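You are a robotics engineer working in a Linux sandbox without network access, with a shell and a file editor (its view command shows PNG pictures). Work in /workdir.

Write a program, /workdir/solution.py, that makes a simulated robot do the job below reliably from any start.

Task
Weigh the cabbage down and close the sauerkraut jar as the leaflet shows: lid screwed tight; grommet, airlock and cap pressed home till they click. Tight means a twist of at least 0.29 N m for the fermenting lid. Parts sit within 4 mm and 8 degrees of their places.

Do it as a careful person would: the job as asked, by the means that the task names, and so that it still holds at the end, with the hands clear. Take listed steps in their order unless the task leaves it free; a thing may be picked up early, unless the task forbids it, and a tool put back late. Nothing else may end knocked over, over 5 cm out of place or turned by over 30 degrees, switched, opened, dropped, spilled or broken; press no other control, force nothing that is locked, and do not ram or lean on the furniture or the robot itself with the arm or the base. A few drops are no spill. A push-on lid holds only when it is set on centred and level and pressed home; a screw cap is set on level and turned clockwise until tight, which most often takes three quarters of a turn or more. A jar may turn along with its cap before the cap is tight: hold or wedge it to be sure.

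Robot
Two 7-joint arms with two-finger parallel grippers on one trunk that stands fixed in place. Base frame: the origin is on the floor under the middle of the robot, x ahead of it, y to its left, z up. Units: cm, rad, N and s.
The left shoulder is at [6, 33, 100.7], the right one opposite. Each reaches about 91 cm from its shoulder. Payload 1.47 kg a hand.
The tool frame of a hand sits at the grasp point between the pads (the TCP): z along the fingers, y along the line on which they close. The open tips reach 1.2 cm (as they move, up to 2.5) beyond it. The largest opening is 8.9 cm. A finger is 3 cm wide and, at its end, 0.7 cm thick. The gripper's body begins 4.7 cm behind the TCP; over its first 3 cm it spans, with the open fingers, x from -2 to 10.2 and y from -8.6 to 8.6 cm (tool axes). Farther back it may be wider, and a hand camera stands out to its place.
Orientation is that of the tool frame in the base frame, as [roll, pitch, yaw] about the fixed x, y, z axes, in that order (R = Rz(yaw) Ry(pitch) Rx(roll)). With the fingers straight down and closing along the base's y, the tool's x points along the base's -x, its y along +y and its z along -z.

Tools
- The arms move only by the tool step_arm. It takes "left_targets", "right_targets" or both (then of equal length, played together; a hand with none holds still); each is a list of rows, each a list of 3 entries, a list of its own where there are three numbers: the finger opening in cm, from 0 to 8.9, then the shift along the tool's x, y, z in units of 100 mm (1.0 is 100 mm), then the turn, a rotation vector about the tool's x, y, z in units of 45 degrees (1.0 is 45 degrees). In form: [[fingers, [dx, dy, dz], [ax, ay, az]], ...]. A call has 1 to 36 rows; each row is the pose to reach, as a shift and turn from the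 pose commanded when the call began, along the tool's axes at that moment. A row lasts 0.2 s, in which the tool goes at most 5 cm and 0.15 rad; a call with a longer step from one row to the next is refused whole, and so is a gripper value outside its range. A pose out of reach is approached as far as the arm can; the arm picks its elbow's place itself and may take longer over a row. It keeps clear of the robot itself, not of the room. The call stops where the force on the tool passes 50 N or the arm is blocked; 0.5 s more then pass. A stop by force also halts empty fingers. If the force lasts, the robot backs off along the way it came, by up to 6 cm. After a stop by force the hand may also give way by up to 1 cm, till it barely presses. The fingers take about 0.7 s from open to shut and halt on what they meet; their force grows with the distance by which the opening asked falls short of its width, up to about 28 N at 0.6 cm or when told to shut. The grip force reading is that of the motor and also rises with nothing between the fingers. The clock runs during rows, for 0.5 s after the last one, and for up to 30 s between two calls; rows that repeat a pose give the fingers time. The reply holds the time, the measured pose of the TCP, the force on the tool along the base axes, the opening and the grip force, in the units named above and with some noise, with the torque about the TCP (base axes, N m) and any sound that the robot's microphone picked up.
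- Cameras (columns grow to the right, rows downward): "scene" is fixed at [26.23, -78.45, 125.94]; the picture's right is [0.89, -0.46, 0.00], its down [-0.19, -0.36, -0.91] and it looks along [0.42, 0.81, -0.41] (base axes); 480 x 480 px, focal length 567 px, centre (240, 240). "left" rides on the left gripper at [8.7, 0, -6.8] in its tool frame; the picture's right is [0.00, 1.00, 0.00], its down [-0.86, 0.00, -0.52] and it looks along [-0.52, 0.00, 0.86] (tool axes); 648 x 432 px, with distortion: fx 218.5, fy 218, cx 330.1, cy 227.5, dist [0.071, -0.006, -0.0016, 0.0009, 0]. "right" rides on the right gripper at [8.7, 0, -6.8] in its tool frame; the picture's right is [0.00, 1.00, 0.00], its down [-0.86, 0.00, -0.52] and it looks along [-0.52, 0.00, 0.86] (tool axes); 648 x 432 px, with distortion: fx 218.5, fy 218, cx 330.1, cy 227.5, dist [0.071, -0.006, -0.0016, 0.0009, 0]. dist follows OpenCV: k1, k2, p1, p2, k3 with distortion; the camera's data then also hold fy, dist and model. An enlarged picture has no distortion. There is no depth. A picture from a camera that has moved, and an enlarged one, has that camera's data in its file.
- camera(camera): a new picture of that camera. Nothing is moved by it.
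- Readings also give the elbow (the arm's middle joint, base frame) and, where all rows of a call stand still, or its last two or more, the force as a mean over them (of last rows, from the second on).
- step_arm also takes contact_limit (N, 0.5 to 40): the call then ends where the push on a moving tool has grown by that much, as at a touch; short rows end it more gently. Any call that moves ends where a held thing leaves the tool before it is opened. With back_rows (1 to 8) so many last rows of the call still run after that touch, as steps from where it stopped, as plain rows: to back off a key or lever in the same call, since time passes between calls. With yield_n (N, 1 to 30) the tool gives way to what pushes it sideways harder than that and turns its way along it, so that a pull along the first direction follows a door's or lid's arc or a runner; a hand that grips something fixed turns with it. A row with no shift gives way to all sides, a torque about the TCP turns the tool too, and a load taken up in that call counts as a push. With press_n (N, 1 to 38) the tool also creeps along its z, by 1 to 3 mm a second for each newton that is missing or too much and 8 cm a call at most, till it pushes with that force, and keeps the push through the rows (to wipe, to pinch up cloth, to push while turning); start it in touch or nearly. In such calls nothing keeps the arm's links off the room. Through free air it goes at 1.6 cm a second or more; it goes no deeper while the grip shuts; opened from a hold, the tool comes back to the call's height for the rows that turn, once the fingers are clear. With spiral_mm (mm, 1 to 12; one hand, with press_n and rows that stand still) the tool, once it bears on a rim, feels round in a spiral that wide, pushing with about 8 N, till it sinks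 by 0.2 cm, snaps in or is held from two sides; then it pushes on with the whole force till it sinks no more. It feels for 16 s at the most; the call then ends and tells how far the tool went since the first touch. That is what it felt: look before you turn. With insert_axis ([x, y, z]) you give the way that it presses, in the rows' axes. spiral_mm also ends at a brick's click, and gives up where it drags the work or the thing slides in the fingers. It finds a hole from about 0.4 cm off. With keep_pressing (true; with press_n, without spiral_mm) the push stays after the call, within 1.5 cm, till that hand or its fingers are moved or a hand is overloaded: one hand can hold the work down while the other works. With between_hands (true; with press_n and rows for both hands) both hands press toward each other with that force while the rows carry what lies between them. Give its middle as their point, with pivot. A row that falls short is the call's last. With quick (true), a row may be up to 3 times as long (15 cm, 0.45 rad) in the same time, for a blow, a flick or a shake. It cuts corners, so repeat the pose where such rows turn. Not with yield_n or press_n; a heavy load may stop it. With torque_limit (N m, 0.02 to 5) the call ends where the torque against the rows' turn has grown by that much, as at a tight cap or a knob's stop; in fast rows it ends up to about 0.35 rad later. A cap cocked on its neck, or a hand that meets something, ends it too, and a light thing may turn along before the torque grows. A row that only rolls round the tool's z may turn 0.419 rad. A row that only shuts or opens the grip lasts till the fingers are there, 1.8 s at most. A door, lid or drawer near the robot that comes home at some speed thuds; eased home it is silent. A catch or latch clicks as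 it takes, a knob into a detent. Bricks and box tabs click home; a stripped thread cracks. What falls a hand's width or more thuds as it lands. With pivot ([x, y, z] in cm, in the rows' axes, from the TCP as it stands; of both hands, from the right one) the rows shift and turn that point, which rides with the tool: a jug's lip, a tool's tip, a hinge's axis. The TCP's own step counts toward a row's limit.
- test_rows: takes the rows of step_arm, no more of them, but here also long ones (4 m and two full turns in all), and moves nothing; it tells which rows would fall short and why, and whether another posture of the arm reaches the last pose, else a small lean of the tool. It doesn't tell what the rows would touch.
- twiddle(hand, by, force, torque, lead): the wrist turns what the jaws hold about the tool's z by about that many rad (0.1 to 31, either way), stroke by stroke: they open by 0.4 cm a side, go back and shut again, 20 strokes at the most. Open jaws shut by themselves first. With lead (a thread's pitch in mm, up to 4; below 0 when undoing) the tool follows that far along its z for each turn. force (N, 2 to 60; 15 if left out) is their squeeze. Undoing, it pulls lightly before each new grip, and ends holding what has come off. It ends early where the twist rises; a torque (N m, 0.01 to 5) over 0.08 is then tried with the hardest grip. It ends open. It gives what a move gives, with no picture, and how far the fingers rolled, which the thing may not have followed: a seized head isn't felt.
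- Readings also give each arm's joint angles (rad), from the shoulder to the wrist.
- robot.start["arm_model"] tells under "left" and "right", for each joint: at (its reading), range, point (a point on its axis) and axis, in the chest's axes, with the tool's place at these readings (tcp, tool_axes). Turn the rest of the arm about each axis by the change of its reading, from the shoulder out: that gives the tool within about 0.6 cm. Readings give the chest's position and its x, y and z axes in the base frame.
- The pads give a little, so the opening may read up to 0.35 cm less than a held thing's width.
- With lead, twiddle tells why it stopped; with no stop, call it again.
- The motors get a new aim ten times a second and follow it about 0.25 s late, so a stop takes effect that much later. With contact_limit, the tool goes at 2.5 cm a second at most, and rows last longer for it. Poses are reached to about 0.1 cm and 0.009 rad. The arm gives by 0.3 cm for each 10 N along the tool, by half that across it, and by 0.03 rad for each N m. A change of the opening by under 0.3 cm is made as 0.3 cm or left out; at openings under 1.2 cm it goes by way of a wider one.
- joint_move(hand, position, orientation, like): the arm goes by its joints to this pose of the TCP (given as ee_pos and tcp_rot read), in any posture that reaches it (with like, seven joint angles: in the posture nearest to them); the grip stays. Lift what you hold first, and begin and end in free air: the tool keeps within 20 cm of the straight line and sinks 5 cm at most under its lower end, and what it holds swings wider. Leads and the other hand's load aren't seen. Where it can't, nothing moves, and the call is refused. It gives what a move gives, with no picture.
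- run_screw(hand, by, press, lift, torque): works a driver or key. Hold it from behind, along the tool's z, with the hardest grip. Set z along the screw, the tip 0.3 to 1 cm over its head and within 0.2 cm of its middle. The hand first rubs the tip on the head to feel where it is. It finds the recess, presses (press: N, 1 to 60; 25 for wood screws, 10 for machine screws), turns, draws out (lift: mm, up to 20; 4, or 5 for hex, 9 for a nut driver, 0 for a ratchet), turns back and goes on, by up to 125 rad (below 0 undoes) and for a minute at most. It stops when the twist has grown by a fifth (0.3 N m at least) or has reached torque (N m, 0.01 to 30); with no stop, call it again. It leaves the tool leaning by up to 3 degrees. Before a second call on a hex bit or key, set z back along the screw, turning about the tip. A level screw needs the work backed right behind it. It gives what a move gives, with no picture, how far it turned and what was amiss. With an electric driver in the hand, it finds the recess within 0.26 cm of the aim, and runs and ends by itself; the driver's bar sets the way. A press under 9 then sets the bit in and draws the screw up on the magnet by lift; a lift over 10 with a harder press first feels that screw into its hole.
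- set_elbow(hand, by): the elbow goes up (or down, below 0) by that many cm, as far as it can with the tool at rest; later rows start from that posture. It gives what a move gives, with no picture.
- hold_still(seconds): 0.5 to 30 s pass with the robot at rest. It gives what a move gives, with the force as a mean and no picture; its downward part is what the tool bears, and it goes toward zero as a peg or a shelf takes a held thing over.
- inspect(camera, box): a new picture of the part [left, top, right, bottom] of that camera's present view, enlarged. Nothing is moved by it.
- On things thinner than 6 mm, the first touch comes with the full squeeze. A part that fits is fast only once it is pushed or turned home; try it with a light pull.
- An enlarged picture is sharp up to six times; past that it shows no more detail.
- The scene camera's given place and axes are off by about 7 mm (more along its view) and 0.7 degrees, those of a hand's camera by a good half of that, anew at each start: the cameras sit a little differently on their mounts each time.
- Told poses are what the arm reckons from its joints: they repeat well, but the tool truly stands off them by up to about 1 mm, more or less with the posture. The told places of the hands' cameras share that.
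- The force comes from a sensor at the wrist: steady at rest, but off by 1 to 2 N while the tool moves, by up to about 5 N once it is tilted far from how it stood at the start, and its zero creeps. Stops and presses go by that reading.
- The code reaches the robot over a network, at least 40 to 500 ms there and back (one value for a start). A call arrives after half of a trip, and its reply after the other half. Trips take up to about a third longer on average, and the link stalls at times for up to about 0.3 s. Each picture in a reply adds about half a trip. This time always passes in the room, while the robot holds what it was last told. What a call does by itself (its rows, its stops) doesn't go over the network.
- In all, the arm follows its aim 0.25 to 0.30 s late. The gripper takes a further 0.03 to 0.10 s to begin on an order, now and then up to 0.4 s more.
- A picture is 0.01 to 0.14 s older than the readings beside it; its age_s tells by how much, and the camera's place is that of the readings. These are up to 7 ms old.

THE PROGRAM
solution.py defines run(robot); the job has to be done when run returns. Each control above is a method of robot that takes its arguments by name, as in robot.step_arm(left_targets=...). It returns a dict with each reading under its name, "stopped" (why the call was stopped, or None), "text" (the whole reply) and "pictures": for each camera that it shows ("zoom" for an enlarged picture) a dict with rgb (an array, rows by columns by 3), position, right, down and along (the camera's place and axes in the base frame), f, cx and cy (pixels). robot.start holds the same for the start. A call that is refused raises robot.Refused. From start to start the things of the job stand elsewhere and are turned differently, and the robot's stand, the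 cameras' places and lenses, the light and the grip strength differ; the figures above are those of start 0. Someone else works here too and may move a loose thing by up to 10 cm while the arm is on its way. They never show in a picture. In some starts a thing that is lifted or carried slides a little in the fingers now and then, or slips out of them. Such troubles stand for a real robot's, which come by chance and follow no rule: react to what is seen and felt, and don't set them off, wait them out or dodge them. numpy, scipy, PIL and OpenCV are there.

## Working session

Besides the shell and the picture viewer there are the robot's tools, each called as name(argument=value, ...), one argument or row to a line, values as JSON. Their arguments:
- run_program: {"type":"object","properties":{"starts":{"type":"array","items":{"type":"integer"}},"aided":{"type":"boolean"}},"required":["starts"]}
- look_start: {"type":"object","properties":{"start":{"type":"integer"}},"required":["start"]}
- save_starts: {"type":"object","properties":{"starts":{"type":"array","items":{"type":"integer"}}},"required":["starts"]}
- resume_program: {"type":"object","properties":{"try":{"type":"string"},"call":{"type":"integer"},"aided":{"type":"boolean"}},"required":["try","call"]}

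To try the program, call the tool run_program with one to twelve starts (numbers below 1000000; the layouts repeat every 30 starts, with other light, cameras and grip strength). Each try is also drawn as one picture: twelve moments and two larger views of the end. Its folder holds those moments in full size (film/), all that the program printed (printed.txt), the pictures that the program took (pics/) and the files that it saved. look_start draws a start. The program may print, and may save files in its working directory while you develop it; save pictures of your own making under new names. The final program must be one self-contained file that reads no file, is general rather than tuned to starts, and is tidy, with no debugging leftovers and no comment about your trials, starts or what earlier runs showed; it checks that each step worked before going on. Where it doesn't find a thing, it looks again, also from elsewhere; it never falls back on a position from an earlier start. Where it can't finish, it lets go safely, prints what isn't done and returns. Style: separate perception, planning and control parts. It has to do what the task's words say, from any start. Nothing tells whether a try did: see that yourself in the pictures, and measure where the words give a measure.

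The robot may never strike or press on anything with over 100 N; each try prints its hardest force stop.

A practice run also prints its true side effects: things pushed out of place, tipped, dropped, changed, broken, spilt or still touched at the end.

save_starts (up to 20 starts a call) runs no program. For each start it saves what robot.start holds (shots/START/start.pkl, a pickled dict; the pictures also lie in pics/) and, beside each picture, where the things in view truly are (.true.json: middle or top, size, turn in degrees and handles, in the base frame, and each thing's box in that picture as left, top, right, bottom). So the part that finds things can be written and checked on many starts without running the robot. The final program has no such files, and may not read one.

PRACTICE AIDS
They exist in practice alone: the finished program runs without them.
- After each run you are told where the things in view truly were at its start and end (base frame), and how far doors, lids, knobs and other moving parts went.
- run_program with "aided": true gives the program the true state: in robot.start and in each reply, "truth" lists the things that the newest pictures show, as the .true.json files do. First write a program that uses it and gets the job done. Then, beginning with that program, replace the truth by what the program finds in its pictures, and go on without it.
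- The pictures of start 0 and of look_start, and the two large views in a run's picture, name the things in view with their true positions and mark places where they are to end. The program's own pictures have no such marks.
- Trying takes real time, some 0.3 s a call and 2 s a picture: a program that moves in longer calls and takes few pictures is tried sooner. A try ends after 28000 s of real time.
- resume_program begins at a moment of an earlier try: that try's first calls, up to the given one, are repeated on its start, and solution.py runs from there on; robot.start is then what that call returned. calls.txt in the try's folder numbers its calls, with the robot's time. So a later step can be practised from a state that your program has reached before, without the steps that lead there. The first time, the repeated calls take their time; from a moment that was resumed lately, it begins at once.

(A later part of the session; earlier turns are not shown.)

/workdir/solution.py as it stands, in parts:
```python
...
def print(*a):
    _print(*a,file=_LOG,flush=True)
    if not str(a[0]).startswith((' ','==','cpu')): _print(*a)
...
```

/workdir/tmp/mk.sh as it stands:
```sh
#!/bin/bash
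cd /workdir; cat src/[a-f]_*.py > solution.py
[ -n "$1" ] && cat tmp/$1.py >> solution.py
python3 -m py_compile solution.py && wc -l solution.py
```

```bash
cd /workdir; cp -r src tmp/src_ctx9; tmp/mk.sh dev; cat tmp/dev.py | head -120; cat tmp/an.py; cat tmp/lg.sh
```

```text
2196 solution.py

# ---------------- dev wrapper (not in the final program) ----------------
import sys as _sys, time as _time, pickle as _pickle
np.set_printoptions(precision=2,suppress=True,linewidth=170)
_T={'truth':None,'n':0,'t':0,'views':[]}
_NAMES={'jar':'sauerkraut jar','lid':'fermenting lid','grommet':'rubber grommet','cabbage':'sauerkraut jar'}
_LOG=open('log.txt','w'); _print=print
def print(*a):
    _print(*a,file=_LOG,flush=True)
    if not str(a[0]).startswith((' ','==','cpu')): _print(*a)
_call=Link.call
def _c(self,name,**kw):
    try: r=_call(self,name,**kw)
    except self.Refused as e: print('      REFUSED',name,str(e)[:300],self.readings['right_joint angles']); raise
    _T['n']+=1; _T['t']=r.get('time_s',_T['t'])
    if r.get('pictures'): _T['truth']=r.get('truth'); _T['pic']=_T['n']; _T['last']=list(r['pictures'].values())[0]
    ex=[l.split('; the comm')[0].replace('the force on the tool changed by as much as was asked','CONTACT') for l in r['text'].split('\n') if name in('step_arm','joint_move') and not l.startswith(('left_','right_','chest','time_s','right joints allow','left joints allow','stops so far'))]
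    if ex: print(f'      [{_T["n"]}]',ex,'z',r['right_ee_pos'][2])
    return r
Link.call=_c
def _true(thing,pose):
    c=[t for t in _T['truth'] or [] if t['name']==_NAMES.get(thing.name,thing.name)]
    if not c: return ''
    mid=pose.carry([.25 if thing is WEIGHT else 0,0,thing.height/2]); t=min(c,key=lambda t:np.linalg.norm(t['centre']-mid))
    return f"err {mid-t['centre']} Ttilt {t.get('tilt')}"+(f" Tyaw {t['yaw']}" if thing is WEIGHT else '')
_locate=locate
def locate(view,thing,guess,*a,**k):
    p,s=_locate(view,thing,guess,*a,**k); who=_sys._getframe(1).f_code.co_name
    if who=='<listcomp>': who=_sys._getframe(2).f_code.co_name
    if who not in('notice','locate_again'):
        print(f'   [{_T["n"]}] {who[:11]:11s} {thing.name[-7:]:7s} {p.place} s {s:.2f} d {p.place-guess.place} tilt {p.tilt/DEG:.1f}'+(f' yaw {p.yaw/DEG:.1f}' if not thing.round else ''),_true(thing,p))
    return p,s
_lh=locate_held
def locate_held(view,thing,guess,*a):
    p,s=_lh(view,thing,guess,*a)
    print(f'   [{_T["n"]}] HELD        {thing.name[-7:]:7s} {p.place} s {s:.2f} d {p.place-guess.place} tilt {p.tilt/DEG:.1f}'+(f' yaw {p.yaw/DEG:.1f}' if not thing.round else ''),_true(thing,p))
    return p,s
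_la=locate_again
def locate_again(view,thing,known):
    r=_la(view,thing,known); p=r or known; print(f'   [{_T["n"]}] measure_bas {thing.name[-7:]:7s} {p.place} s {0 if p is known else 1:.2f} d {p.place-known.place} tilt 0',_true(thing,p)); return r
_view=Eye._view
def _v(self,pic):
    v=_view(self,pic)
    _T['views'].append(dict(n=_T['n'],meta={k:x for k,x in pic.items() if k!='rgb'},cam=(v.camera.place,v.camera.axes),tool=(self.arm.pose.place,self.arm.pose.axes),width=self.arm.width,truth=_T['truth'],who=_sys._getframe(2).f_code.co_name,held=None if not self.arm.load else (self.arm.load.thing.name,self.arm.held.place,self.arm.held.axes)))
    return v
Eye._view=_v
def _wrap(cls,name,fmt):
    f=getattr(cls,name)
    def g(self,*a,**k):
        if name in('fit','find'): _T['target']=a[0].thing
        if name=='fit': print(f'== fit {a[0].thing.name} t {_T["t"]} call {_T["n"]}')
        r=f(self,*a,**k)
        if fmt and fmt(self,a,r): print(f'   [{_T["n"]}] {name}',fmt(self,a,r))
        return r
    setattr(cls,name,g)
_wrap(Job,'fit',None); _wrap(Job,'find',None)
_wrap(Job,'calibrate',lambda s,a,r:(s.eyes[a[0]].error.place,turn_of(s.eyes[a[0]].error.axes)/DEG,a[1].pose.place))
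_wrap(Job,'read_label',lambda s,a,r:(s.jar.pose.place,s.jar.pose.yaw/DEG,len(s.board)))
_wrap(Job,'pick_up',lambda s,a,r:f'h {heading_of(a[2].grasp)/DEG:.0f}->{a[2].heading/DEG:.0f} lean {180-a[2].grasp.tilt/DEG:.0f} goal {a[2].goal.place} merit {a[2].merit:.1f} w {a[0].width} f {a[0]._reading("gripper_force")} q {a[0]._reading("joint angles")[[2,4,5]]}')
_wrap(Arm,'lower',lambda s,a,r:f'left {r:.2f} foot {(s.pose@s.held).place if s.held else None}' if s.held or r>.1 else '')
_wrap(Arm,'ease_in',lambda s,a,r:f'foot {(s.pose@s.held).place if s.held else None}')
_wrap(Arm,'press_home',lambda s,a,r:f'latched {s.link.latched} foot {(s.pose@s.held).place if s.held else s.pose.place}')
_study=study
def study(views,thing,*a):
    p,s=_study(views,thing,*a)
    if p is None: print('   STUDY none'); return p,s
    print(f'   [{_T["n"]}] STUDY {thing.name} mid {thing.middle(p)} tilt {p.tilt/DEG:.1f} az {bearing(p.up)/DEG:.0f} score {s:.2f} open {openness(views,thing,p) if thing in SHELLS else 0:.2f}',_true(thing,p)); return p,s
_pt=plan_tipping
def plan_tipping(reach,thing,pose,*a):
    t=_time.process_time(); r=_pt(reach,thing,pose,*a)
    ln=lambda T:'h %.0f lean %.0f'%(heading_of(T)/DEG,np.arctan2(T.up@direction(heading_of(T)),-T.up[2])/DEG)
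    if r: e=r.put@r.held; print(f'   TIP {thing.name} {pose.tilt/DEG:.0f}->{e.tilt/DEG:.0f} w {r.grip.width} {ln(r.grasp)} -> {ln(r.put)} spot {r.spot} drop {lowest_point(thing,e)-r.spot[2]:.2f} merit {r.merit:.1f} cpu {_time.process_time()-t:.1f}')
    return r
_wrap(Arm,'take',lambda s,a,r:f'w {s.width} f {s._reading("gripper_force")} q {s._reading("joint angles")}' if a[0].fallen else '')
_solve=solve_mount
def solve_mount(S,*a):
    r=_solve(S,*a); print('   mount miss %.3f'%r[2],len(S),a,r[1]); return r
_wrap(Job,'unwind',lambda s,a,r:str(a[0]._reading('joint angles')))
_unw=Job.unwind
_tp=Arm.take_posture
def _tp2(s,*a): print('   posture from',s._reading('joint angles')); return _tp(s,*a)
Arm.take_posture=_tp2
def _u(self,arm): print('   UNWIND from',arm._reading('joint angles')); return _unw(self,arm)
Job.unwind=_u
_play=Arm.play
def _p(self,poses,**o):
    r=_play(self,poses,**o); f=_sys._getframe(1)
    while f.f_code.co_name not in('press_home','turn_lid','run') and f.f_back: f=f.f_back
    if f.f_code.co_name=='press_home': print('        push',self.force,'z',self.pose.place[2],'lag %.2f'%(self.pose.place[2]-min(p.place[2] for p in poses)))
    if f.f_code.co_name=='turn_lid' and self.order==LID.grip.order and len(poses)>3 or f.f_code.co_name=='turn_lid' and self.twist>.1: print(f'        h {heading_of(self.pose)/DEG:.0f} z {self.pose.place[2]} Tz {self.twist} F {self._reading("wrist_force")} w {self.width}')
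    return r
Arm.play=_p
def _pp(p): return None if p is None else (p.place.copy(),p.axes.copy())
def _save(job,tag):
    its=job.items+[job.jar]
    _pickle.dump(dict(items=[(_pp(i.pose),None,{k:v for k,v in vars(i).items() if k not in('thing','pose','home')}) for i in its],board=job.board,racks={its.index(k):v for k,v in job.racks.items()},
        eyes=[(_pp(e.told),_pp(e.error),{k:v for k,v in e.lens.items()}) for e in job.eyes.values()],arms=[(_pp(a.aim),a.order,a.reach.__dict__) for a in (job.right,job.left)],tag=tag,latched=job.link.latched),open(f'ck_{_T["n"]}_{tag.replace(" ","_")}.pkl','wb'))
def _load(job):
    d=_T['resume']; its=job.items+[job.jar]
    for i,(p,h,v) in zip(its,d['items']): i.pose=p and Pose(*p); vars(i).update(v)
    job.link.latched=d['latched']; job.board=d['board']; job.racks={its[k]:v for k,v in d['racks'].items()}
    for e,(t,er,l) in zip(job.eyes.values(),d['eyes']): e.told,e.error,e.lens=Pose(*t),Pose(*er),l
    for a,(aim,o,r) in zip((job.right,job.left),d['arms']): a.aim,a.order=Pose(*aim),o; a.reach.__dict__.update(r)
_gb,_fit,_tl=Job.get_bearings,Job.fit,Job.tighten_lid
Job.get_bearings=lambda s:_load(s) if 'resume' in _T else _gb(s)
def _f(s,item):
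    if item.fitted: return
    _save(s,item.thing.name); _fit(s,item)
def _t(s):
    if 'resume' in _T and _T['resume']['tag'] in('grommet','airlock cup','float bell','dust cap'): return
    _save(s,'tighten'); _tl(s)
Job.fit,Job.tighten_lid=_f,_t
_run=run
def run(robot):
    t=_time.process_time()
    if robot.start['time_s']>0:
        _T['resume']=_pickle.load(open('/workdir/tmp/resume.pkl','rb'))
        robot.start['pictures']={s:e[2] for s,e in zip(('right','left'),_T['resume']['eyes'])}
    try: _run(robot)
    finally:
"""anomalies in the dev logs of a run"""
import sys,glob,re,numpy as np
for d in sorted(glob.glob(f'/workdir/runs/{sys.argv[1]}*')):
    print('#####',d.split('/')[-1]); L=open(d+'/log.txt').read().split('\n'); tz=[]; last=''; snaps=[]
    for i,l in enumerate(L):
        show=False
        m=re.search(r'\] (\S+) +.*? s (\d\.\d+) d \[(.*?)\].*?(?:err \[(.*?)\] Ttilt (\S+))?(?: Tyaw (\S+))?\s*$',l)
        if m:
            who=m[1]; s=float(m[2]); dd=np.array(m[3].split(),float); e=np.array(m[4].split(),float) if m[4] else np.zeros(3)
            if who=='sight': show=s<.7
            else:
                show=s<(.4 if who=='measure_bas' else .62) or np.abs(e[:2]).max()>.2 or abs(e[2])>(.4 if who=='measure' else .28) or (m[5] not in(None,'0','1')) or (who in('HELD','misfit') and np.abs(dd).max()>.25)
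                if m[6]:
                    y=float(re.search(r' yaw (\S+)',l)[1]); 
                    if abs((y-float(m[6])+180)%360-180)>2.5: show=True
                    if who=='misfit' and abs(abs(y)-90)>2.5: show=True
        elif 'Tz' in l: tz.append(re.search(r'Tz (\S+)',l)[1])
        elif 'push [' in l: pass
        elif 'heard: snap' in l: snaps.append(re.sub(r'push \[ *\S+ +\S+ +(\S+?) *\] z \S+',r'\1N',L[i+1].strip())+(' BLK' if 'blocked' in l else '')+(' !'+l if 'pop' in l else ''))
        elif l.startswith('      ['): show='CONTACT' not in l and 'torque grew' not in l
        elif l.startswith('   UNW'): show=True
        elif l.startswith(('   ','==','cpu')): show=False
        else: show=bool(l.strip())
        if l.startswith('== fit'): last=l
        if show: print(re.sub(r' +',' ',l)[:170])
    print('  Tz',' '.join(tz[-5:]),'| snaps',snaps)
#!/bin/bash
sed 's/right hand out of reach, approached as far as the arm can//' /workdir/runs/$1*/log.txt | grep "STUDY\|TIP\|take\|Try\|misfit\|short\|block\|REF\|DRILL\|left the\|Not fin\|^The$2" | sed 's/  */ /g' | cut -c1-135
```

run_program(
  starts=[79,98,105,107,108,109,120,121],
  aided=true,
)

```text
start 79: the program ran to its end; ended at 691 s after 367 calls; force stops 0; side effects: none; picture: runs/077_start79/film.png
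truly, at the start (base frame, cm): press disc middle [62.5, 3.5, 76.7], turned -90.0 degrees; half weight middle [62.5, 12.4, 76.5], turned -90.0 degrees; half weight middle [73.0, 12.4, 76.5], turned -90.0 degrees; sealing ring middle [62.5, -7.6, 75.4], turned -90.0 degrees; float bell middle [60.0, -29.0, 76.5], turned -90.0 degrees; fermenting lid middle [62.5, -19.8, 76.6], turned -90.0 degrees; rubber grommet middle [74.0, -25.0, 77.4], turned -90.0 degrees; airlock cup middle [74.0, -30.8, 78.9], turned -90.0 degrees; dust cap middle [66.5, -31.2, 75.6], turned -90.0 degrees
truly, at the end (base frame, cm): press disc middle [81.5, -9.0, 85.3], turned -85.0 degrees; half weight middle [81.7, -7.0, 85.4], turned 88.0 degrees; half weight middle [81.4, -11.1, 85.4], turned -96.0 degrees; sealing ring middle [81.6, -9.1, 87.3], turned -91.0 degrees; float bell middle [81.4, -9.1, 93.1], turned -90.0 degrees; fermenting lid middle [81.5, -9.0, 88.0], turned 173.0 degrees; rubber grommet middle [81.5, -9.0, 89.6], turned -63.0 degrees; airlock cup middle [81.5, -9.0, 92.2], turned -85.0 degrees; dust cap middle [81.5, -9.0, 95.5], turned -90.0 degrees; slate slab middle [73.5, -9.0, 75.7], turned -90.0 degrees; sauerkraut jar middle [81.5, -9.0, 81.3], turned -94.0 degrees
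Trying again: the press disc is no longer between the fingers.
Trying again: the half weight slipped out of the fingers.
Trying again: the half weight slipped out of the fingers.
The lid is tight; it bore 0.53 N m.
The jar is closed.

start 98: the program ran to its end; ended at 652 s after 345 calls; force stops 0; side effects: none; picture: runs/077_start98/film.png
truly, at the start (base frame, cm): press disc middle [62.5, 3.5, 76.7], turned -90.0 degrees; half weight middle [62.5, 12.4, 76.5], turned -90.0 degrees; half weight middle [73.0, 12.4, 76.5], turned -90.0 degrees; sealing ring middle [62.5, -7.6, 75.4], turned -90.0 degrees; float bell middle [60.0, -29.0, 76.5], turned -90.0 degrees; fermenting lid middle [62.5, -19.8, 76.6], turned -90.0 degrees; rubber grommet middle [74.0, -25.0, 77.4], turned -90.0 degrees; airlock cup middle [74.0, -30.8, 78.9], turned -90.0 degrees; dust cap middle [66.5, -31.2, 75.6], turned -90.0 degrees
truly, at the end (base frame, cm): press disc middle [81.7, -9.0, 85.3], turned -94.0 degrees; half weight middle [81.7, -7.0, 85.4], turned 86.0 degrees; half weight middle [81.4, -11.2, 85.4], turned -94.0 degrees; sealing ring middle [81.5, -9.1, 87.3], turned -92.0 degrees; float bell middle [81.5, -9.1, 93.1], turned -91.0 degrees; fermenting lid middle [81.5, -9.0, 88.0], turned 170.0 degrees; rubber grommet middle [81.5, -9.0, 89.6], turned -59.0 degrees; airlock cup middle [81.5, -9.0, 92.2], turned -90.0 degrees; dust cap middle [81.5, -9.0, 95.5], turned -90.0 degrees; slate slab middle [73.5, -9.0, 75.7], turned -90.0 degrees; sauerkraut jar middle [81.5, -9.0, 81.3], turned -94.0 degrees
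The lid is tight; it bore 0.44 N m.
The jar is closed.

start 105: the program ran to its end; ended at 666 s after 331 calls; force stops 0; side effects: none; picture: runs/077_start105/film.png
truly, at the start (base frame, cm): press disc middle [62.5, 3.5, 76.7], turned -90.0 degrees; half weight middle [62.5, 12.4, 76.5], turned -90.0 degrees; half weight middle [73.0, 12.4, 76.5], turned -90.0 degrees; sealing ring middle [62.5, -7.6, 75.4], turned -90.0 degrees; float bell middle [60.0, -29.0, 76.5], turned -90.0 degrees; fermenting lid middle [62.5, -19.8, 76.6], turned -90.0 degrees; rubber grommet middle [74.0, -25.0, 77.4], turned -90.0 degrees; airlock cup middle [74.0, -30.8, 78.9], turned -90.0 degrees; dust cap middle [66.5, -31.2, 75.6], turned -90.0 degrees
truly, at the end (base frame, cm): press disc middle [81.6, -8.9, 85.3], turned -102.0 degrees; half weight middle [81.7, -6.9, 85.4], turned 88.0 degrees; half weight middle [81.7, -11.0, 85.4], turned -91.0 degrees; sealing ring middle [81.5, -9.0, 87.3], turned -91.0 degrees; fermenting lid middle [81.5, -9.0, 88.0], turned 171.0 degrees; rubber grommet middle [81.5, -9.0, 89.7], turned -65.0 degrees; airlock cup middle [81.5, -9.0, 92.2], turned -90.0 degrees; dust cap middle [81.5, -9.0, 95.5], turned -90.0 degrees; slate slab middle [73.5, -9.0, 75.7], turned -90.0 degrees; sauerkraut jar middle [81.5, -9.0, 81.3], turned -94.0 degrees
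Trying again: the press disc slipped out of the fingers.
The press disc does not sit right yet.
The lid is tight; it bore 0.55 N m.
The jar is closed.

start 107: the program ran to its end; ended at 707 s after 330 calls; force stops 0; side effects: none; picture: runs/077_start107/film.png
truly, at the start (base frame, cm): press disc middle [62.5, 3.5, 76.7], turned -90.0 degrees; half weight middle [62.5, 12.4, 76.5], turned -90.0 degrees; half weight middle [73.0, 12.4, 76.5], turned -90.0 degrees; sealing ring middle [62.5, -7.6, 75.4], turned -90.0 degrees; float bell middle [60.0, -29.0, 76.5], turned -90.0 degrees; fermenting lid middle [62.5, -19.8, 76.6], turned -90.0 degrees; rubber grommet middle [74.0, -25.0, 77.4], turned -90.0 degrees; airlock cup middle [74.0, -30.8, 78.9], turned -90.0 degrees; dust cap middle [66.5, -31.2, 75.6], turned -90.0 degrees; slate slab middle [73.5, -9.0, 75.7], turned -90.0 degrees
truly, at the end (base frame, cm): press disc middle [81.5, -8.9, 85.3], turned -93.0 degrees; half weight middle [81.7, -6.9, 85.4], turned 88.0 degrees; half weight middle [81.6, -11.0, 85.4], turned -94.0 degrees; sealing ring middle [81.4, -9.0, 87.3], turned -92.0 degrees; float bell middle [81.5, -9.1, 93.1], turned -91.0 degrees; fermenting lid middle [81.5, -9.0, 88.0], turned 175.0 degrees; rubber grommet middle [81.5, -9.0, 89.7], turned -58.0 degrees; airlock cup middle [81.5, -9.0, 92.2], turned -85.0 degrees; dust cap middle [81.5, -9.0, 95.5], turned -90.0 degrees; slate slab middle [73.5, -9.0, 75.7], turned -90.0 degrees; sauerkraut jar middle [81.5, -9.0, 81.3], turned -94.0 degrees
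The lid is tight; it bore 0.42 N m.
The jar is closed.

start 108: the program ran to its end; ended at 602 s after 312 calls; force stops 0; side effects: none; picture: runs/077_start108/film.png
truly, at the start (base frame, cm): press disc middle [62.5, 3.5, 76.7], turned -90.0 degrees; half weight middle [62.5, 12.4, 76.5], turned -90.0 degrees; half weight middle [73.0, 12.4, 76.5], turned -90.0 degrees; sealing ring middle [62.5, -7.6, 75.4], turned -90.0 degrees; float bell middle [60.0, -29.0, 76.5], turned -90.0 degrees; fermenting lid middle [62.5, -19.8, 76.6], turned -90.0 degrees; rubber grommet middle [74.0, -25.0, 77.4], turned -90.0 degrees; airlock cup middle [74.0, -30.8, 78.9], turned -90.0 degrees; dust cap middle [66.5, -31.2, 75.6], turned -90.0 degrees
truly, at the end (base frame, cm): press disc middle [81.5, -9.0, 85.3], turned -92.0 degrees; half weight middle [81.7, -6.9, 85.4], turned 88.0 degrees; half weight middle [81.3, -11.0, 85.4], turned -94.0 degrees; sealing ring middle [81.5, -9.0, 87.3], turned -91.0 degrees; float bell middle [81.4, -9.1, 93.1], turned -90.0 degrees; fermenting lid middle [81.5, -9.1, 88.0], turned 161.0 degrees; rubber grommet middle [81.5, -9.1, 89.6], turned -59.0 degrees; airlock cup middle [81.5, -9.1, 92.2], turned -90.0 degrees; dust cap middle [81.5, -9.1, 95.5], turned -90.0 degrees; slate slab middle [73.5, -9.0, 75.7], turned -90.0 degrees; sauerkraut jar middle [81.5, -9.1, 81.3], turned -93.0 degrees
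The lid is tight; it bore 0.43 N m.
The jar is closed.

start 109: the program ran to its end; ended at 706 s after 338 calls; force stops 0; side effects: none; picture: runs/077_start109/film.png
truly, at the start (base frame, cm): press disc middle [62.5, 3.5, 76.7], turned -90.0 degrees; half weight middle [62.5, 12.4, 76.5], turned -90.0 degrees; half weight middle [73.0, 12.4, 76.5], turned -90.0 degrees; sealing ring middle [62.5, -7.6, 75.4], turned -90.0 degrees; float bell middle [60.0, -29.0, 76.5], turned -90.0 degrees; fermenting lid middle [62.5, -19.8, 76.6], turned -90.0 degrees; rubber grommet middle [74.0, -25.0, 77.4], turned -90.0 degrees; airlock cup middle [74.0, -30.8, 78.9], turned -90.0 degrees; dust cap middle [66.5, -31.2, 75.6], turned -90.0 degrees
truly, at the end (base frame, cm): press disc middle [81.6, -9.0, 85.3], turned -91.0 degrees; half weight middle [81.7, -6.9, 85.4], turned 89.0 degrees; half weight middle [81.5, -11.1, 85.4], turned -93.0 degrees; sealing ring middle [81.5, -9.0, 87.3], turned -93.0 degrees; float bell middle [81.4, -9.1, 93.1], turned -90.0 degrees; fermenting lid middle [81.5, -9.0, 88.0], turned 158.0 degrees; rubber grommet middle [81.5, -9.0, 89.6], turned -61.0 degrees; airlock cup middle [81.5, -9.0, 92.2], turned -86.0 degrees; dust cap middle [81.5, -9.0, 95.5], turned -90.0 degrees; slate slab middle [73.5, -9.0, 75.7], turned -90.0 degrees; sauerkraut jar middle [81.5, -9.0, 81.3], turned -94.0 degrees
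The lid is tight; it bore 0.46 N m.
The jar is closed.

start 120: the program ran to its end; ended at 640 s after 326 calls; force stops 0; side effects: none; picture: runs/077_start120/film.png
truly, at the start (base frame, cm): press disc middle [62.5, 3.5, 76.7], turned -90.0 degrees; half weight middle [62.5, 12.4, 76.5], turned -90.0 degrees; half weight middle [73.0, 12.4, 76.5], turned -90.0 degrees; sealing ring middle [62.5, -7.6, 75.4], turned -90.0 degrees; float bell middle [60.0, -29.0, 76.5], turned -90.0 degrees; fermenting lid middle [62.5, -19.8, 76.6], turned -90.0 degrees; rubber grommet middle [74.0, -25.0, 77.4], turned -90.0 degrees; airlock cup middle [74.0, -30.8, 78.9], turned -90.0 degrees; dust cap middle [66.5, -31.2, 75.6], turned -90.0 degrees
truly, at the end (base frame, cm): press disc middle [81.6, -9.1, 85.3], turned -93.0 degrees; half weight middle [81.6, -6.9, 85.4], turned 87.0 degrees; half weight middle [81.4, -11.2, 85.4], turned -93.0 degrees; sealing ring middle [81.4, -9.0, 87.3], turned -92.0 degrees; float bell middle [81.4, -9.0, 93.1], turned -95.0 degrees; fermenting lid middle [81.5, -9.0, 88.0], turned 172.0 degrees; rubber grommet middle [81.5, -9.0, 89.6], turned -66.0 degrees; airlock cup middle [81.5, -9.0, 92.2], turned -90.0 degrees; dust cap middle [81.5, -9.0, 95.5], turned -90.0 degrees; slate slab middle [73.5, -9.0, 75.7], turned -90.0 degrees; sauerkraut jar middle [81.5, -9.0, 81.3], turned -94.0 degrees
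The lid is tight; it bore 0.44 N m.
The dust cap has caught on the rim; lining it up again.
The dust cap has caught on the rim; lining it up again.
The jar is closed.

start 121: the program ran to its end; ended at 643 s after 335 calls; force stops 0; side effects: none; picture: runs/077_start121/film.png
truly, at the start (base frame, cm): press disc middle [62.5, 3.5, 76.7], turned -90.0 degrees; half weight middle [62.5, 12.4, 76.5], turned -90.0 degrees; half weight middle [73.0, 12.4, 76.5], turned -90.0 degrees; sealing ring middle [62.5, -7.6, 75.4], turned -90.0 degrees; float bell middle [60.0, -29.0, 76.5], turned -90.0 degrees; fermenting lid middle [62.5, -19.8, 76.6], turned -90.0 degrees; rubber grommet middle [74.0, -25.0, 77.4], turned -90.0 degrees; airlock cup middle [74.0, -30.8, 78.9], turned -90.0 degrees; dust cap middle [66.5, -31.2, 75.6], turned -90.0 degrees
truly, at the end (base frame, cm): press disc middle [81.6, -9.0, 85.3], turned -94.0 degrees; half weight middle [81.9, -6.9, 85.4], turned 87.0 degrees; half weight middle [81.7, -11.0, 85.4], turned -94.0 degrees; sealing ring middle [81.5, -8.9, 87.3], turned -91.0 degrees; float bell middle [81.5, -9.1, 93.1], turned -90.0 degrees; fermenting lid middle [81.5, -9.0, 88.0], turned 171.0 degrees; rubber grommet middle [81.5, -9.0, 89.6], turned -66.0 degrees; airlock cup middle [81.5, -9.0, 92.2], turned -86.0 degrees; dust cap middle [81.5, -9.0, 95.5], turned -90.0 degrees; slate slab middle [73.5, -9.0, 75.7], turned -90.0 degrees; sauerkraut jar middle [81.5, -9.0, 81.3], turned -93.0 degrees
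The lid is tight; it bore 0.52 N m.
The jar is closed.
```

```bash
cd /workdir; python3 tmp/an.py 077 | cut -c1-150; for s in 108 109 107; do echo "--- $s"; grep "Tz" runs/077_start$s/log.txt | tail -22 | sed 's/  */ /g'; done
```

```text
##### 077_start105
 [35] ['stopped in row 15 (right hand): the held thing left the tool'] z 94.59
Trying again: the press disc slipped out of the fingers.
 [38] misfit ss disc [81.51 -8.99 84. ] s 0.40 d [-0. 0.06 0.43] tilt 0.0 err [ 2.61 1.21 -3.55] Ttilt 0
The press disc does not sit right yet.
 [82] misfit weight [ 81.76 -10.76 83.83] s 0.90 d [0.2 0.06 0.02] tilt 0.0 yaw -86.9 err [-0.02 -0.01 -0.07] Ttilt 0 Tyaw -87.0
 [124] misfit weight [ 81.81 -10.77 83.85] s 0.88 d [0.27 0.05 0.03] tilt 0.0 yaw -86.7 err [ 0.03 -0.02 -0.05] Ttilt 0 Tyaw -86.0
 [137] measure_bas jar [81.51 -9.02 74.97] s 0.00 d [0. 0. 0.] tilt 0 err [ 0.01 -0.02 -0.03] Ttilt 0
The lid is tight; it bore 0.55 N m.
The jar is closed.
  Tz 0.12 0.2 0.57 0.52 -0.03 | snaps ['18.75N lag 2.93', '20.66N lag 3.30', '20.03N lag 2.31']
##### 077_start107
The lid is tight; it bore 0.42 N m.
The jar is closed.
  Tz 0.01 0.45 0.53 -0.03 0.03 | snaps ['18.82N lag 2.29', '8.87N lag 1.97', '19.43N lag 2.31']
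##### 077_start108
The lid is tight; it bore 0.43 N m.
 [211] pick_up grommet [ 74.03 -25.21 76.46] s 1.00 d [ 0.01 -0.03 -0.02] tilt 0.0 err [ 0.03 -0.21 0.01] Ttilt 0
The jar is closed.
  Tz -0.21 -0.07 0.46 0.51 0.03 | snaps ['21.74N lag 3.21', '22.11N lag 2.45', '22.21N lag 2.45']
##### 077_start109
 [37] HELD ss disc [ 78.02 -10.74 88.75] s 0.91 d [-0.01 0.01 -0.59] tilt 0.7 err [0. 0.05 0. ] Ttilt 0
 [79] HELD weight [65.26 7.66 76.7 ] s 0.86 d [-0.05 -0.08 -0.29] tilt 1.0 yaw 32.7 err [-0.02 -0.13 -0.3 ] Ttilt 1 Tyaw 33.0
 [103] misfit weight [81.53 -7.1 83.72] s 1.00 d [ 0.07 0.12 -0.09] tilt 0.0 yaw 92.9 err [ 0.02 0.05 -0.18] Ttilt 0 Tyaw 93.0
 [107] misfit weight [81.54 -7.09 83.73] s 1.00 d [ 0.07 0.13 -0.07] tilt 0.0 yaw 92.8 err [ 0.03 0.06 -0.17] Ttilt 0 Tyaw 93.0
The lid is tight; it bore 0.46 N m.
The jar is closed.
  Tz 0.66 0.14 0.15 0.15 0.13 | snaps ['18.66N lag 3.92', '9.6N lag 2.21', '18.95N lag 3.02']
##### 077_start120
 [103] misfit weight [81.48 -7.07 83.7 ] s 0.98 d [-0.03 0.23 -0.18] tilt 0.0 yaw 92.6 err [-0.03 0.08 -0.2 ] Ttilt 0 Tyaw 91.0
The lid is tight; it bore 0.44 N m.
The dust cap has caught on the rim; lining it up again.
The dust cap has caught on the rim; lining it up again.
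 [324] ['heard: pop'] z 99.06
The jar is closed.
  Tz 0.21 0.5 0.33 0.44 0.00 | snaps ['18.19N lag 2.90', '15.17N lag 1.87', '19.12N lag 3.70', 'The jar is closed.']
##### 077_start121
 [113] misfit weight [ 81.79 -10.87 83.73] s 1.00 d [ 0.27 0.03 -0.08] tilt 0.0 yaw -89.5 err [-0.01 -0.02 -0.17] Ttilt 0 Tyaw -89.0
 [126] HELD ng ring [ 79.29 -14.25 89.42] s 0.99 d [0.29 0.08 0.02] tilt 0.1 err [ 0.09 -0.05 -0.03] Ttilt 1
The lid is tight; it bore 0.52 N m.
The jar is closed.
  Tz -0.02 0.49 0.62 -0.15 -0.03 | snaps ['19.33N lag 3.14', '10.77N lag 2.06', '15.77N lag 1.80']
##### 077_start79
 [32] pick_up ss disc [62.02 3.67 74.95] s 0.00 d [-0.5 0.2 0. ] tilt 0.0 err [-5.08 -3.73 -0. ] Ttilt 0
Trying again: the press disc is no longer between the fingers.
 [107] ['heard: thud', 'stopped in row 11 (right hand): the held thing left the tool'] z 94.32
Trying again: the half weight slipped out of the fingers.
 [128] ['heard: thud', 'stopped in row 8 (right hand): the held thing left the tool'] z 94.22
Trying again: the half weight slipped out of the fingers.
 [148] HELD weight [ 79.98 -10.67 89.32] s 0.69 d [0.06 0.03 0.01] tilt 0.0 yaw 89.4 err [ 0.09 -0.02 0.02] Ttilt 1 Tyaw 92.0
The lid is tight; it bore 0.53 N m.
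The jar is closed.
  Tz -0.07 0.51 0.57 0.15 -0.02 | snaps ['16.55N lag 1.92', '8.39N lag 1.78', '21.11N lag 3.12']
##### 077_start98
The lid is tight; it bore 0.44 N m.
The jar is closed.
  Tz 0.00 0.46 0.54 0.04 0.02 | snaps ['10.21N lag 1.14', '16.24N lag 1.94', '19.88N lag 3.63']
--- 108
 h 14 z 91.83 Tz 0.0 F [-1. 0.5 5.2] w 4.09
 h -23 z 91.81 Tz -0.01 F [-0.8 0.8 6.6] w 4.09
 open at h -23 Tz -0.06
 h 14 z 91.69 Tz -0.01 F [-3. -0.1 5.6] w 3.96
 h -22 z 91.66 Tz -0.01 F [-0.6 1.9 5.3] w 3.96
 open at h -22 Tz -0.08
 h 14 z 91.57 Tz 0.01 F [-0.4 0.8 5.3] w 4.09
 h -23 z 91.56 Tz -0.03 F [-0.2 1.8 5.7] w 4.09
 open at h -23 Tz -0.06
 h 14 z 91.56 Tz -0.01 F [-0.9 0.5 5.4] w 4.09
 h -23 z 91.54 Tz -0.03 F [-2.2 0.7 6.5] w 4.09
 open at h -23 Tz -0.06
 h 14 z 91.44 Tz 0.0 F [-2.1 -0.4 5.6] w 3.96
 h -23 z 91.38 Tz -0.02 F [0.5 2.1 5.9] w 3.96
 open at h -23 Tz -0.06
 h 14 z 91.36 Tz 0.0 F [-0.8 0.9 5.3] w 4.09
 h -15 z 91.32 Tz -0.21 F [-0.6 0.9 3.3] w 4.09
 open at h -15 Tz -0.07
 h 57 z 91.3 Tz 0.46 F [ 3.5 -1.5 3.2] w 3.96
 h 56 z 91.31 Tz 0.51 F [ 4.1 -0.6 3.4] w 3.96
 open at h 56 Tz 0.03
--- 109
 h 58 z 91.16 Tz 0.15 F [ 0.2 -2.6 -1.4] w 4.0
 h 58 z 91.16 Tz 0.15 F [ 1.4 -1.7 1.8] w 4.0
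 h 57 z 91.16 Tz 0.24 F [-0.7 -3.1 2.2] w 4.0
 h 56 z 91.16 Tz 0.37 F [ 0.9 -2.5 2.3] w 3.96
 h 55 z 91.16 Tz 0.35 F [ 0.5 -2.7 2.2] w 3.96
 h 55 z 91.16 Tz 0.14 F [ 0.7 -2.5 0.8] w 3.96
 h 55 z 91.08 Tz 0.14 F [ 0.4 -2.7 -1.1] w 5.61
 open at h 55 Tz 0.14
 h 58 z 91.13 Tz 0.13 F [ 0.3 -2.7 -1.4] w 5.61
 h 58 z 91.13 Tz 0.12 F [ 0.4 -2.8 -1.3] w 4.0
 h 58 z 91.12 Tz 0.17 F [-2.4 -3.6 2.3] w 4.0
 h 57 z 91.12 Tz 0.29 F [-0.6 -3.2 2.1] w 4.0
 h 56 z 91.12 Tz 0.37 F [ 0.7 -3.4 2. ] w 4.0
 h 55 z 91.11 Tz 0.47 F [ 0.1 -3.5 2.2] w 3.96
 h 54 z 91.11 Tz 0.48 F [ 1.1 -2.8 2. ] w 3.96
 h 52 z 91.1 Tz 0.61 F [ 2.4 -1.8 2.4] w 3.96
 h 52 z 91.1 Tz 0.29 F [ 3.5 -0.9 1.3] w 3.96
 h 52 z 91.09 Tz 0.66 F [ 2. -2.7 1.6] w 3.96
 h 52 z 91.09 Tz 0.14 F [ 1.2 -2.4 0.9] w 3.96
 h 52 z 91.02 Tz 0.15 F [ 0.5 -2.5 -1.1] w 5.61
 open at h 52 Tz 0.15
 h 52 z 94.07 Tz 0.13 F [ 0.3 -2.4 -0.8] w 5.61
--- 107
 open at h -22 Tz -0.01
 h 15 z 91.38 Tz 0.06 F [3.1 0.3 2.4] w 4.0
 h -22 z 91.3 Tz 0.06 F [ 1.2 -1. 2.6] w 4.0
 open at h -22 Tz 0.00
 h 14 z 91.34 Tz 0.07 F [1.7 0.1 3. ] w 4.07
 h -2 z 91.27 Tz -0.2 F [0.6 0. 0.8] w 4.07
 h -3 z 91.27 Tz 0.15 F [ 0.2 -0.2 -0.1] w 4.07
 h -4 z 91.27 Tz 0.23 F [ 0.7 -0.5 -0.3] w 4.07
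 h -5 z 91.27 Tz 0.32 F [ 1.3 -0.6 -0.3] w 4.07
 h -6 z 91.26 Tz 0.27 F [ 1.3 0.1 -0.2] w 4.07
 h -7 z 91.26 Tz 0.26 F [ 1.6 2.1 -0.4] w 4.07
 h -8 z 91.25 Tz 0.3 F [ 0.5 2.5 -0.2] w 4.07
 h -10 z 91.26 Tz 0.31 F [ 0.4 2.5 -0.2] w 4.07
 h -11 z 91.26 Tz 0.31 F [-0.8 2.4 -0.3] w 4.07
 h -12 z 91.26 Tz 0.23 F [ 0.2 2.5 -0.3] w 4.05
 h -13 z 91.27 Tz 0.22 F [-1.2 2.5 -0.2] w 4.05
 h -15 z 91.27 Tz 0.17 F [ 0.9 3. -0.4] w 4.05
 open at h -15 Tz 0.01
 h 57 z 91.04 Tz 0.45 F [ 1.5 1.5 14.4] w 4.07
 h 56 z 91.03 Tz 0.53 F [-0.8 1.1 14.6] w 4.07
 h 56 z 91.03 Tz -0.03 F [-1.1 -1.1 0.6] w 4.07
 open at h 56 Tz 0.03
```

```bash
cd /workdir; grep -n "" runs/077_start120/log.txt | sed -n '/fit dust cap/,$p' | sed 's/  */ /g' | cut -c1-200; echo; grep "Tz" runs/077_start109/log.txt | head -60| tail -42 | sed 's/  */ /g'
```

```text
135:== fit dust cap t 538.5 call 271
136: [274] measure ust cap [ 66.51 -31.27 75.04] s 1.00 d [ 0.03 -0.02 0.02] tilt 0.0 err [ 0.01 -0.07 0.04] Ttilt 0
137: [279] pick_up ust cap [ 66.46 -31.26 74.96] s 0.99 d [-0.05 0.01 -0.05] tilt 0.0 err [-0.04 -0.06 -0.04] Ttilt 0
138: [281] pick_up h 10->10 lean 31 goal [81.52 -9.09 94.98] merit 5.1 w 4.03 f 21.7 q [ 0.36 -0.64 0.01]
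139: [283] HELD ust cap [77.37 -9.65 97.66] s 0.96 d [ 0.03 0. -0.02] tilt 0.0 err [-0.03 -0.05 -0.04] Ttilt 0
140: [283] measure_bas ock cup [81.52 -9.08 88.58] s 1.00 d [-0. 0.01 0. ] tilt 0 err [ 0.02 -0.08 0.03] Ttilt 0
141: [286] ['stopped in row 7 (right hand): CONTACT'] z 99.03
142: [288] lower left 1.46 foot [81.53 -9.08 95.89]
143:The dust cap has caught on the rim; lining it up again.
144: [291] HELD ust cap [77.39 -9.67 97.64] s 0.95 d [-0. 0.01 -0.01] tilt 0.0 err [-0.01 -0.07 -0.06] Ttilt 0
145: [291] measure_bas ock cup [81.49 -9.08 88.58] s 1.00 d [-0.03 -0. 0. ] tilt 0 err [-0.01 -0.08 0.03] Ttilt 0
146: [293] ['stopped in row 7 (right hand): CONTACT'] z 99.05
147: [295] lower left 1.39 foot [81.52 -9.14 95.81]
148:The dust cap has caught on the rim; lining it up again.
149: [298] HELD ust cap [77.35 -9.65 97.67] s 0.95 d [ 0.01 -0. -0.01] tilt 0.1 err [-0.05 -0.05 -0.03] Ttilt 0
150: [298] measure_bas ock cup [81.5 -9.1 88.58] s 1.00 d [ 0.01 -0.02 0. ] tilt 0 err [-0. -0.1 0.03] Ttilt 0
151: [304] ['stopped in row 7 (right hand): CONTACT'] z 99.03
152: [306] ['stopped in row 7 (right hand): CONTACT'] z 98.27
153: [308] lower left 0.59 foot [81.49 -9.06 95.02]
154: [312] misfit ust cap [81.54 -9.03 95.12] s 1.00 d [0.04 0.07 0.13] tilt 0.0 err [ 0.04 -0.03 0.12] Ttilt 0
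155: [314] ['stopped in row 9 (right hand): CONTACT'] z 99.23
156: [316] lower left 0.62 foot None
157: push [-0.03 -0.03 0.11] z 99.24 lag 0.02
158: push [1.13 0.08 4.32] z 99.19 lag 0.47
159: push [1.58 0.27 9.04] z 99.17 lag 1.10
160: push [ 0.13 -0.1 15.58] z 99.14 lag 1.81
161: push [-0.33 0.13 19.84] z 99.15 lag 2.35
162: push [ 0.26 0.32 19.8 ] z 99.15 lag 3.10
163: [323] ['heard: snap'] z 99.03
164: push [ 0.37 0.66 19.12] z 99.03 lag 3.70
165: [324] ['heard: pop'] z 99.06
166: push [ 0.37 0.66 19.12] z 99.06 lag 1.72
167: [324] press_home latched 2 foot [81.48 -9.04 99.06]
168: [325] ['heard: snap'] z 101.1
169:The jar is closed.
170:cpu 30 s

 h 58 z 91.57 Tz 0.17 F [ 3.1 -3.1 -0.3] w 4.07
 h 58 z 91.57 Tz 0.19 F [ 2.4 -3.4 2.3] w 4.07
 h 15 z 91.52 Tz 0.08 F [ 2.4 -1.2 2.2] w 4.07
 h -22 z 91.48 Tz -0.1 F [ 2.6 -0.2 3. ] w 4.07
 open at h -22 Tz -0.14
 h 58 z 91.5 Tz 0.13 F [ 0.4 -2.6 -1.3] w 5.61
 h 58 z 91.47 Tz 0.19 F [ 1.3 -3. -0.8] w 4.07
 h 58 z 91.47 Tz 0.2 F [ 2.8 -3.4 2. ] w 4.07
 h 14 z 91.39 Tz 0.09 F [ 2.5 -1.2 2.3] w 4.07
 h -22 z 91.36 Tz -0.1 F [2.5 0.7 3. ] w 4.07
 open at h -22 Tz -0.14
 h 58 z 91.38 Tz 0.15 F [ 0.4 -3.2 -1. ] w 5.61
 h 58 z 91.36 Tz 0.14 F [ 0.6 -3.2 -1.3] w 3.96
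 h 58 z 91.36 Tz 0.18 F [ 2.1 -2.7 1.2] w 3.96
 h 15 z 91.28 Tz 0.09 F [ 2.9 -0.5 1.5] w 3.96
 h -22 z 91.23 Tz -0.09 F [2.9 1.1 3.1] w 3.96
 open at h -22 Tz -0.16
 h 58 z 91.36 Tz 0.16 F [ 0.6 -3. -1.2] w 5.61
 h 58 z 91.31 Tz 0.14 F [ 0.7 -3. -1.3] w 4.07
 h 58 z 91.3 Tz 0.15 F [ 0.1 -2.8 2.1] w 4.07
 h 14 z 91.24 Tz 0.09 F [-0.1 -1.2 2.6] w 4.07
 h -22 z 91.16 Tz 0.24 F [ 0.7 -0.3 3.7] w 4.07
 open at h -21 Tz -0.15
 h 58 z 91.22 Tz 0.16 F [ 0.5 -3.2 -1.3] w 5.61
 h 58 z 91.16 Tz 0.15 F [ 0.2 -2.6 -1.4] w 4.0
 h 58 z 91.16 Tz 0.15 F [ 1.4 -1.7 1.8] w 4.0
 h 57 z 91.16 Tz 0.24 F [-0.7 -3.1 2.2] w 4.0
 h 56 z 91.16 Tz 0.37 F [ 0.9 -2.5 2.3] w 3.96
 h 55 z 91.16 Tz 0.35 F [ 0.5 -2.7 2.2] w 3.96
 h 55 z 91.16 Tz 0.14 F [ 0.7 -2.5 0.8] w 3.96
 h 55 z 91.08 Tz 0.14 F [ 0.4 -2.7 -1.1] w 5.61
 open at h 55 Tz 0.14
 h 58 z 91.13 Tz 0.13 F [ 0.3 -2.7 -1.4] w 5.61
 h 58 z 91.13 Tz 0.12 F [ 0.4 -2.8 -1.3] w 4.0
 h 58 z 91.12 Tz 0.17 F [-2.4 -3.6 2.3] w 4.0
 h 57 z 91.12 Tz 0.29 F [-0.6 -3.2 2.1] w 4.0
 h 56 z 91.12 Tz 0.37 F [ 0.7 -3.4 2. ] w 4.0
 h 55 z 91.11 Tz 0.47 F [ 0.1 -3.5 2.2] w 3.96
 h 54 z 91.11 Tz 0.48 F [ 1.1 -2.8 2. ] w 3.96
 h 52 z 91.1 Tz 0.61 F [ 2.4 -1.8 2.4] w 3.96
 h 52 z 91.1 Tz 0.29 F [ 3.5 -0.9 1.3] w 3.96
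 h 52 z 91.09 Tz 0.66 F [ 2. -2.7 1.6] w 3.96
```

```bash
cd /workdir; tmp/mk.sh; python3 -m pyflakes solution.py 2>&1 | head; awk 'length>125 {print FILENAME":"FNR": "length}' src/*.py; python3 - <<'E'
import ast,re
src=open('/workdir/solution.py').read()
t=ast.parse(src)
names=set()
for n in ast.walk(t):
    if isinstance(n,(ast.FunctionDef,ast.ClassDef)): names.add(n.name)
for n in t.body:
    if isinstance(n,ast.Assign):
        for x in ast.walk(n.targets[0]):
            if isinstance(x,ast.Name): names.add(x.id)
    if isinstance(n,(ast.Import,ast.ImportFrom)):
        for a in n.names: names.add(a.asname or a.name)
for n in sorted(names):
    if len(re.findall(r'\b'+n+r'\b',src))<2: print('unused',n)
# unused args / locals
for f in ast.walk(t):
    if isinstance(f,ast.FunctionDef):
        used={x.id for x in ast.walk(f) if isinstance(x,ast.Name) and isinstance(x.ctx,ast.Load)}
        for a in f.args.args:
            if a.arg not in used and a.arg!='self': print('unused arg',f.name,a.arg)
        for x in ast.walk(f):
            if isinstance(x,ast.Name) and isinstance(x.ctx,ast.Store) and x.id not in used and x.id!='_': print('unused local',f.name,x.id)
attrs={x.attr for x in ast.walk(t) if isinstance(x,ast.Attribute) and isinstance(x.ctx,ast.Store)}
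load={x.attr for x in ast.walk(t) if isinstance(x,ast.Attribute) and isinstance(x.ctx,ast.Load)}
print('attrs never read',attrs-load)
E
grep -n "#" solution.py | grep -v "====" | cut -c1-150
```

```text
2070 solution.py
python3.13: No module named pyflakes
src/b_parts.py:63: 129
src/b_parts.py:149: 127
src/d_plan.py:83: 127
src/f_job.py:299: 129
src/f_job.py:364: 126
src/f_job.py:449: 128
src/f_job.py:510: 130
src/f_job.py:581: 132
src/f_job.py:648: 127
unused __matmul__
unused run
unused local calibrate error
attrs never read set()
28:# Geometry
99:# The things of the job. A thing's frame has its origin in the middle of its foot.
102:# A tint weighs the logarithms of red, green and blue; a clear edge is a step of about 1 in it.
191:LEAN = 31 * DEG       # at this lean of the fingers the hand camera looks straight down
196:    width: float          # between the fingers once they hold
197:    opening: float        # on the way there
198:    order: float          # the opening to ask for
199:    height: float         # of the fingers' lowest corner over the foot
200:    aside: float = 0.0    # of the grip from the axis
202:    leeway: float = 0.45  # how much wider it may turn out
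210:    walls: list           # the outline that is looked for
211:    colour: tuple         # against the board's, as logarithms: green, red over green, blue over green
212:    spots: np.ndarray     # points that show this colour
213:    lumps: list           # the room it takes, as tubes: x, y, inner radius, outer radius, top
216:    shaded: bool = False  # its colour may stray farther than usual
273:# In the fingers the grommet is squashed, and the bell's top lies in the hand's shadow.
277:# Shells that are open below but have the same outline either way up: their height, and radii on the plain closed face.
292:    shape: Thing          # the thing with an outline for any attitude
293:    rests: tuple          # the tilts about its y axis at which it stays lying
294:    steady: float         # from this tilt it still drops back on its foot
295:    handles: list         # where the fingers can take it, the surest first: the middle of the grip, and its width
296:    faces: list           # the same for grips along its axis
297:    surface: np.ndarray   # points on its walls and upper faces
330:IN_RACK = {GROMMET: 1.5, CUP: 0.3}    # height of the foot over the board while it stands in the rack
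334:# What each part is lined up with, and the height of its foot over the jar's once it is set on.
337:# A part that comes to rest higher than this over its seat has caught on something.
339:LID_TRAVEL = 0.5      # from set on to tight
341:STEM_CLEARANCE = 0.07  # a weight goes down this much farther out, to pass the disc's stem
350:    fallen: bool = False  # it may lie in any way
355:# The hand's shape, in the tool frame
407:# Perception
790:# Planning
814:STANDING = 12 * DEG   # a thing that leans more has fallen over
942:APPROACH = 4.0        # the length of the straight way to and from a fallen part
943:# Where on the pads the middle of a grip may lie, across and from the tip; the surest first.
946:# How far a grasp may be askew, and how much wider than the part the fingers open for it; the surest first.
1109:# Control
1113:FIRM_TWIST = 0.22     # more than the friction of a thread that still runs
1137:        self.aim = self.pose             # the pose last commanded
1138:        self.order = WIDE_OPEN           # the opening last commanded
1139:        self.load = None                 # the item in the fingers
1140:        self.held = None                 # its pose in the tool frame
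1141:        self.grip = None                 # how it is held
1142:        self.taken_at = None             # the tool's pose when it was taken
1330:# The job
1333:# Places over the table, from the right shoulder, where the camera goes to look for things.
1335:# Heading and lean in degrees; the camera's distance, and how far ahead and aside of the part it looks.
1338:# The camera's place, outward and to the left of a part that may have fallen over.
1340:FARTHEST = 88.0       # from the shoulder, for anything that the hand is to take
1357:    # ---- What is where ----
1647:    # ---- Handling ----
1843:    # ---- Fitting the parts ----
2004:            twist, zero = twist + zero - arm.twist, arm.twist     # the sensor's zero shifts as the hand turns
```

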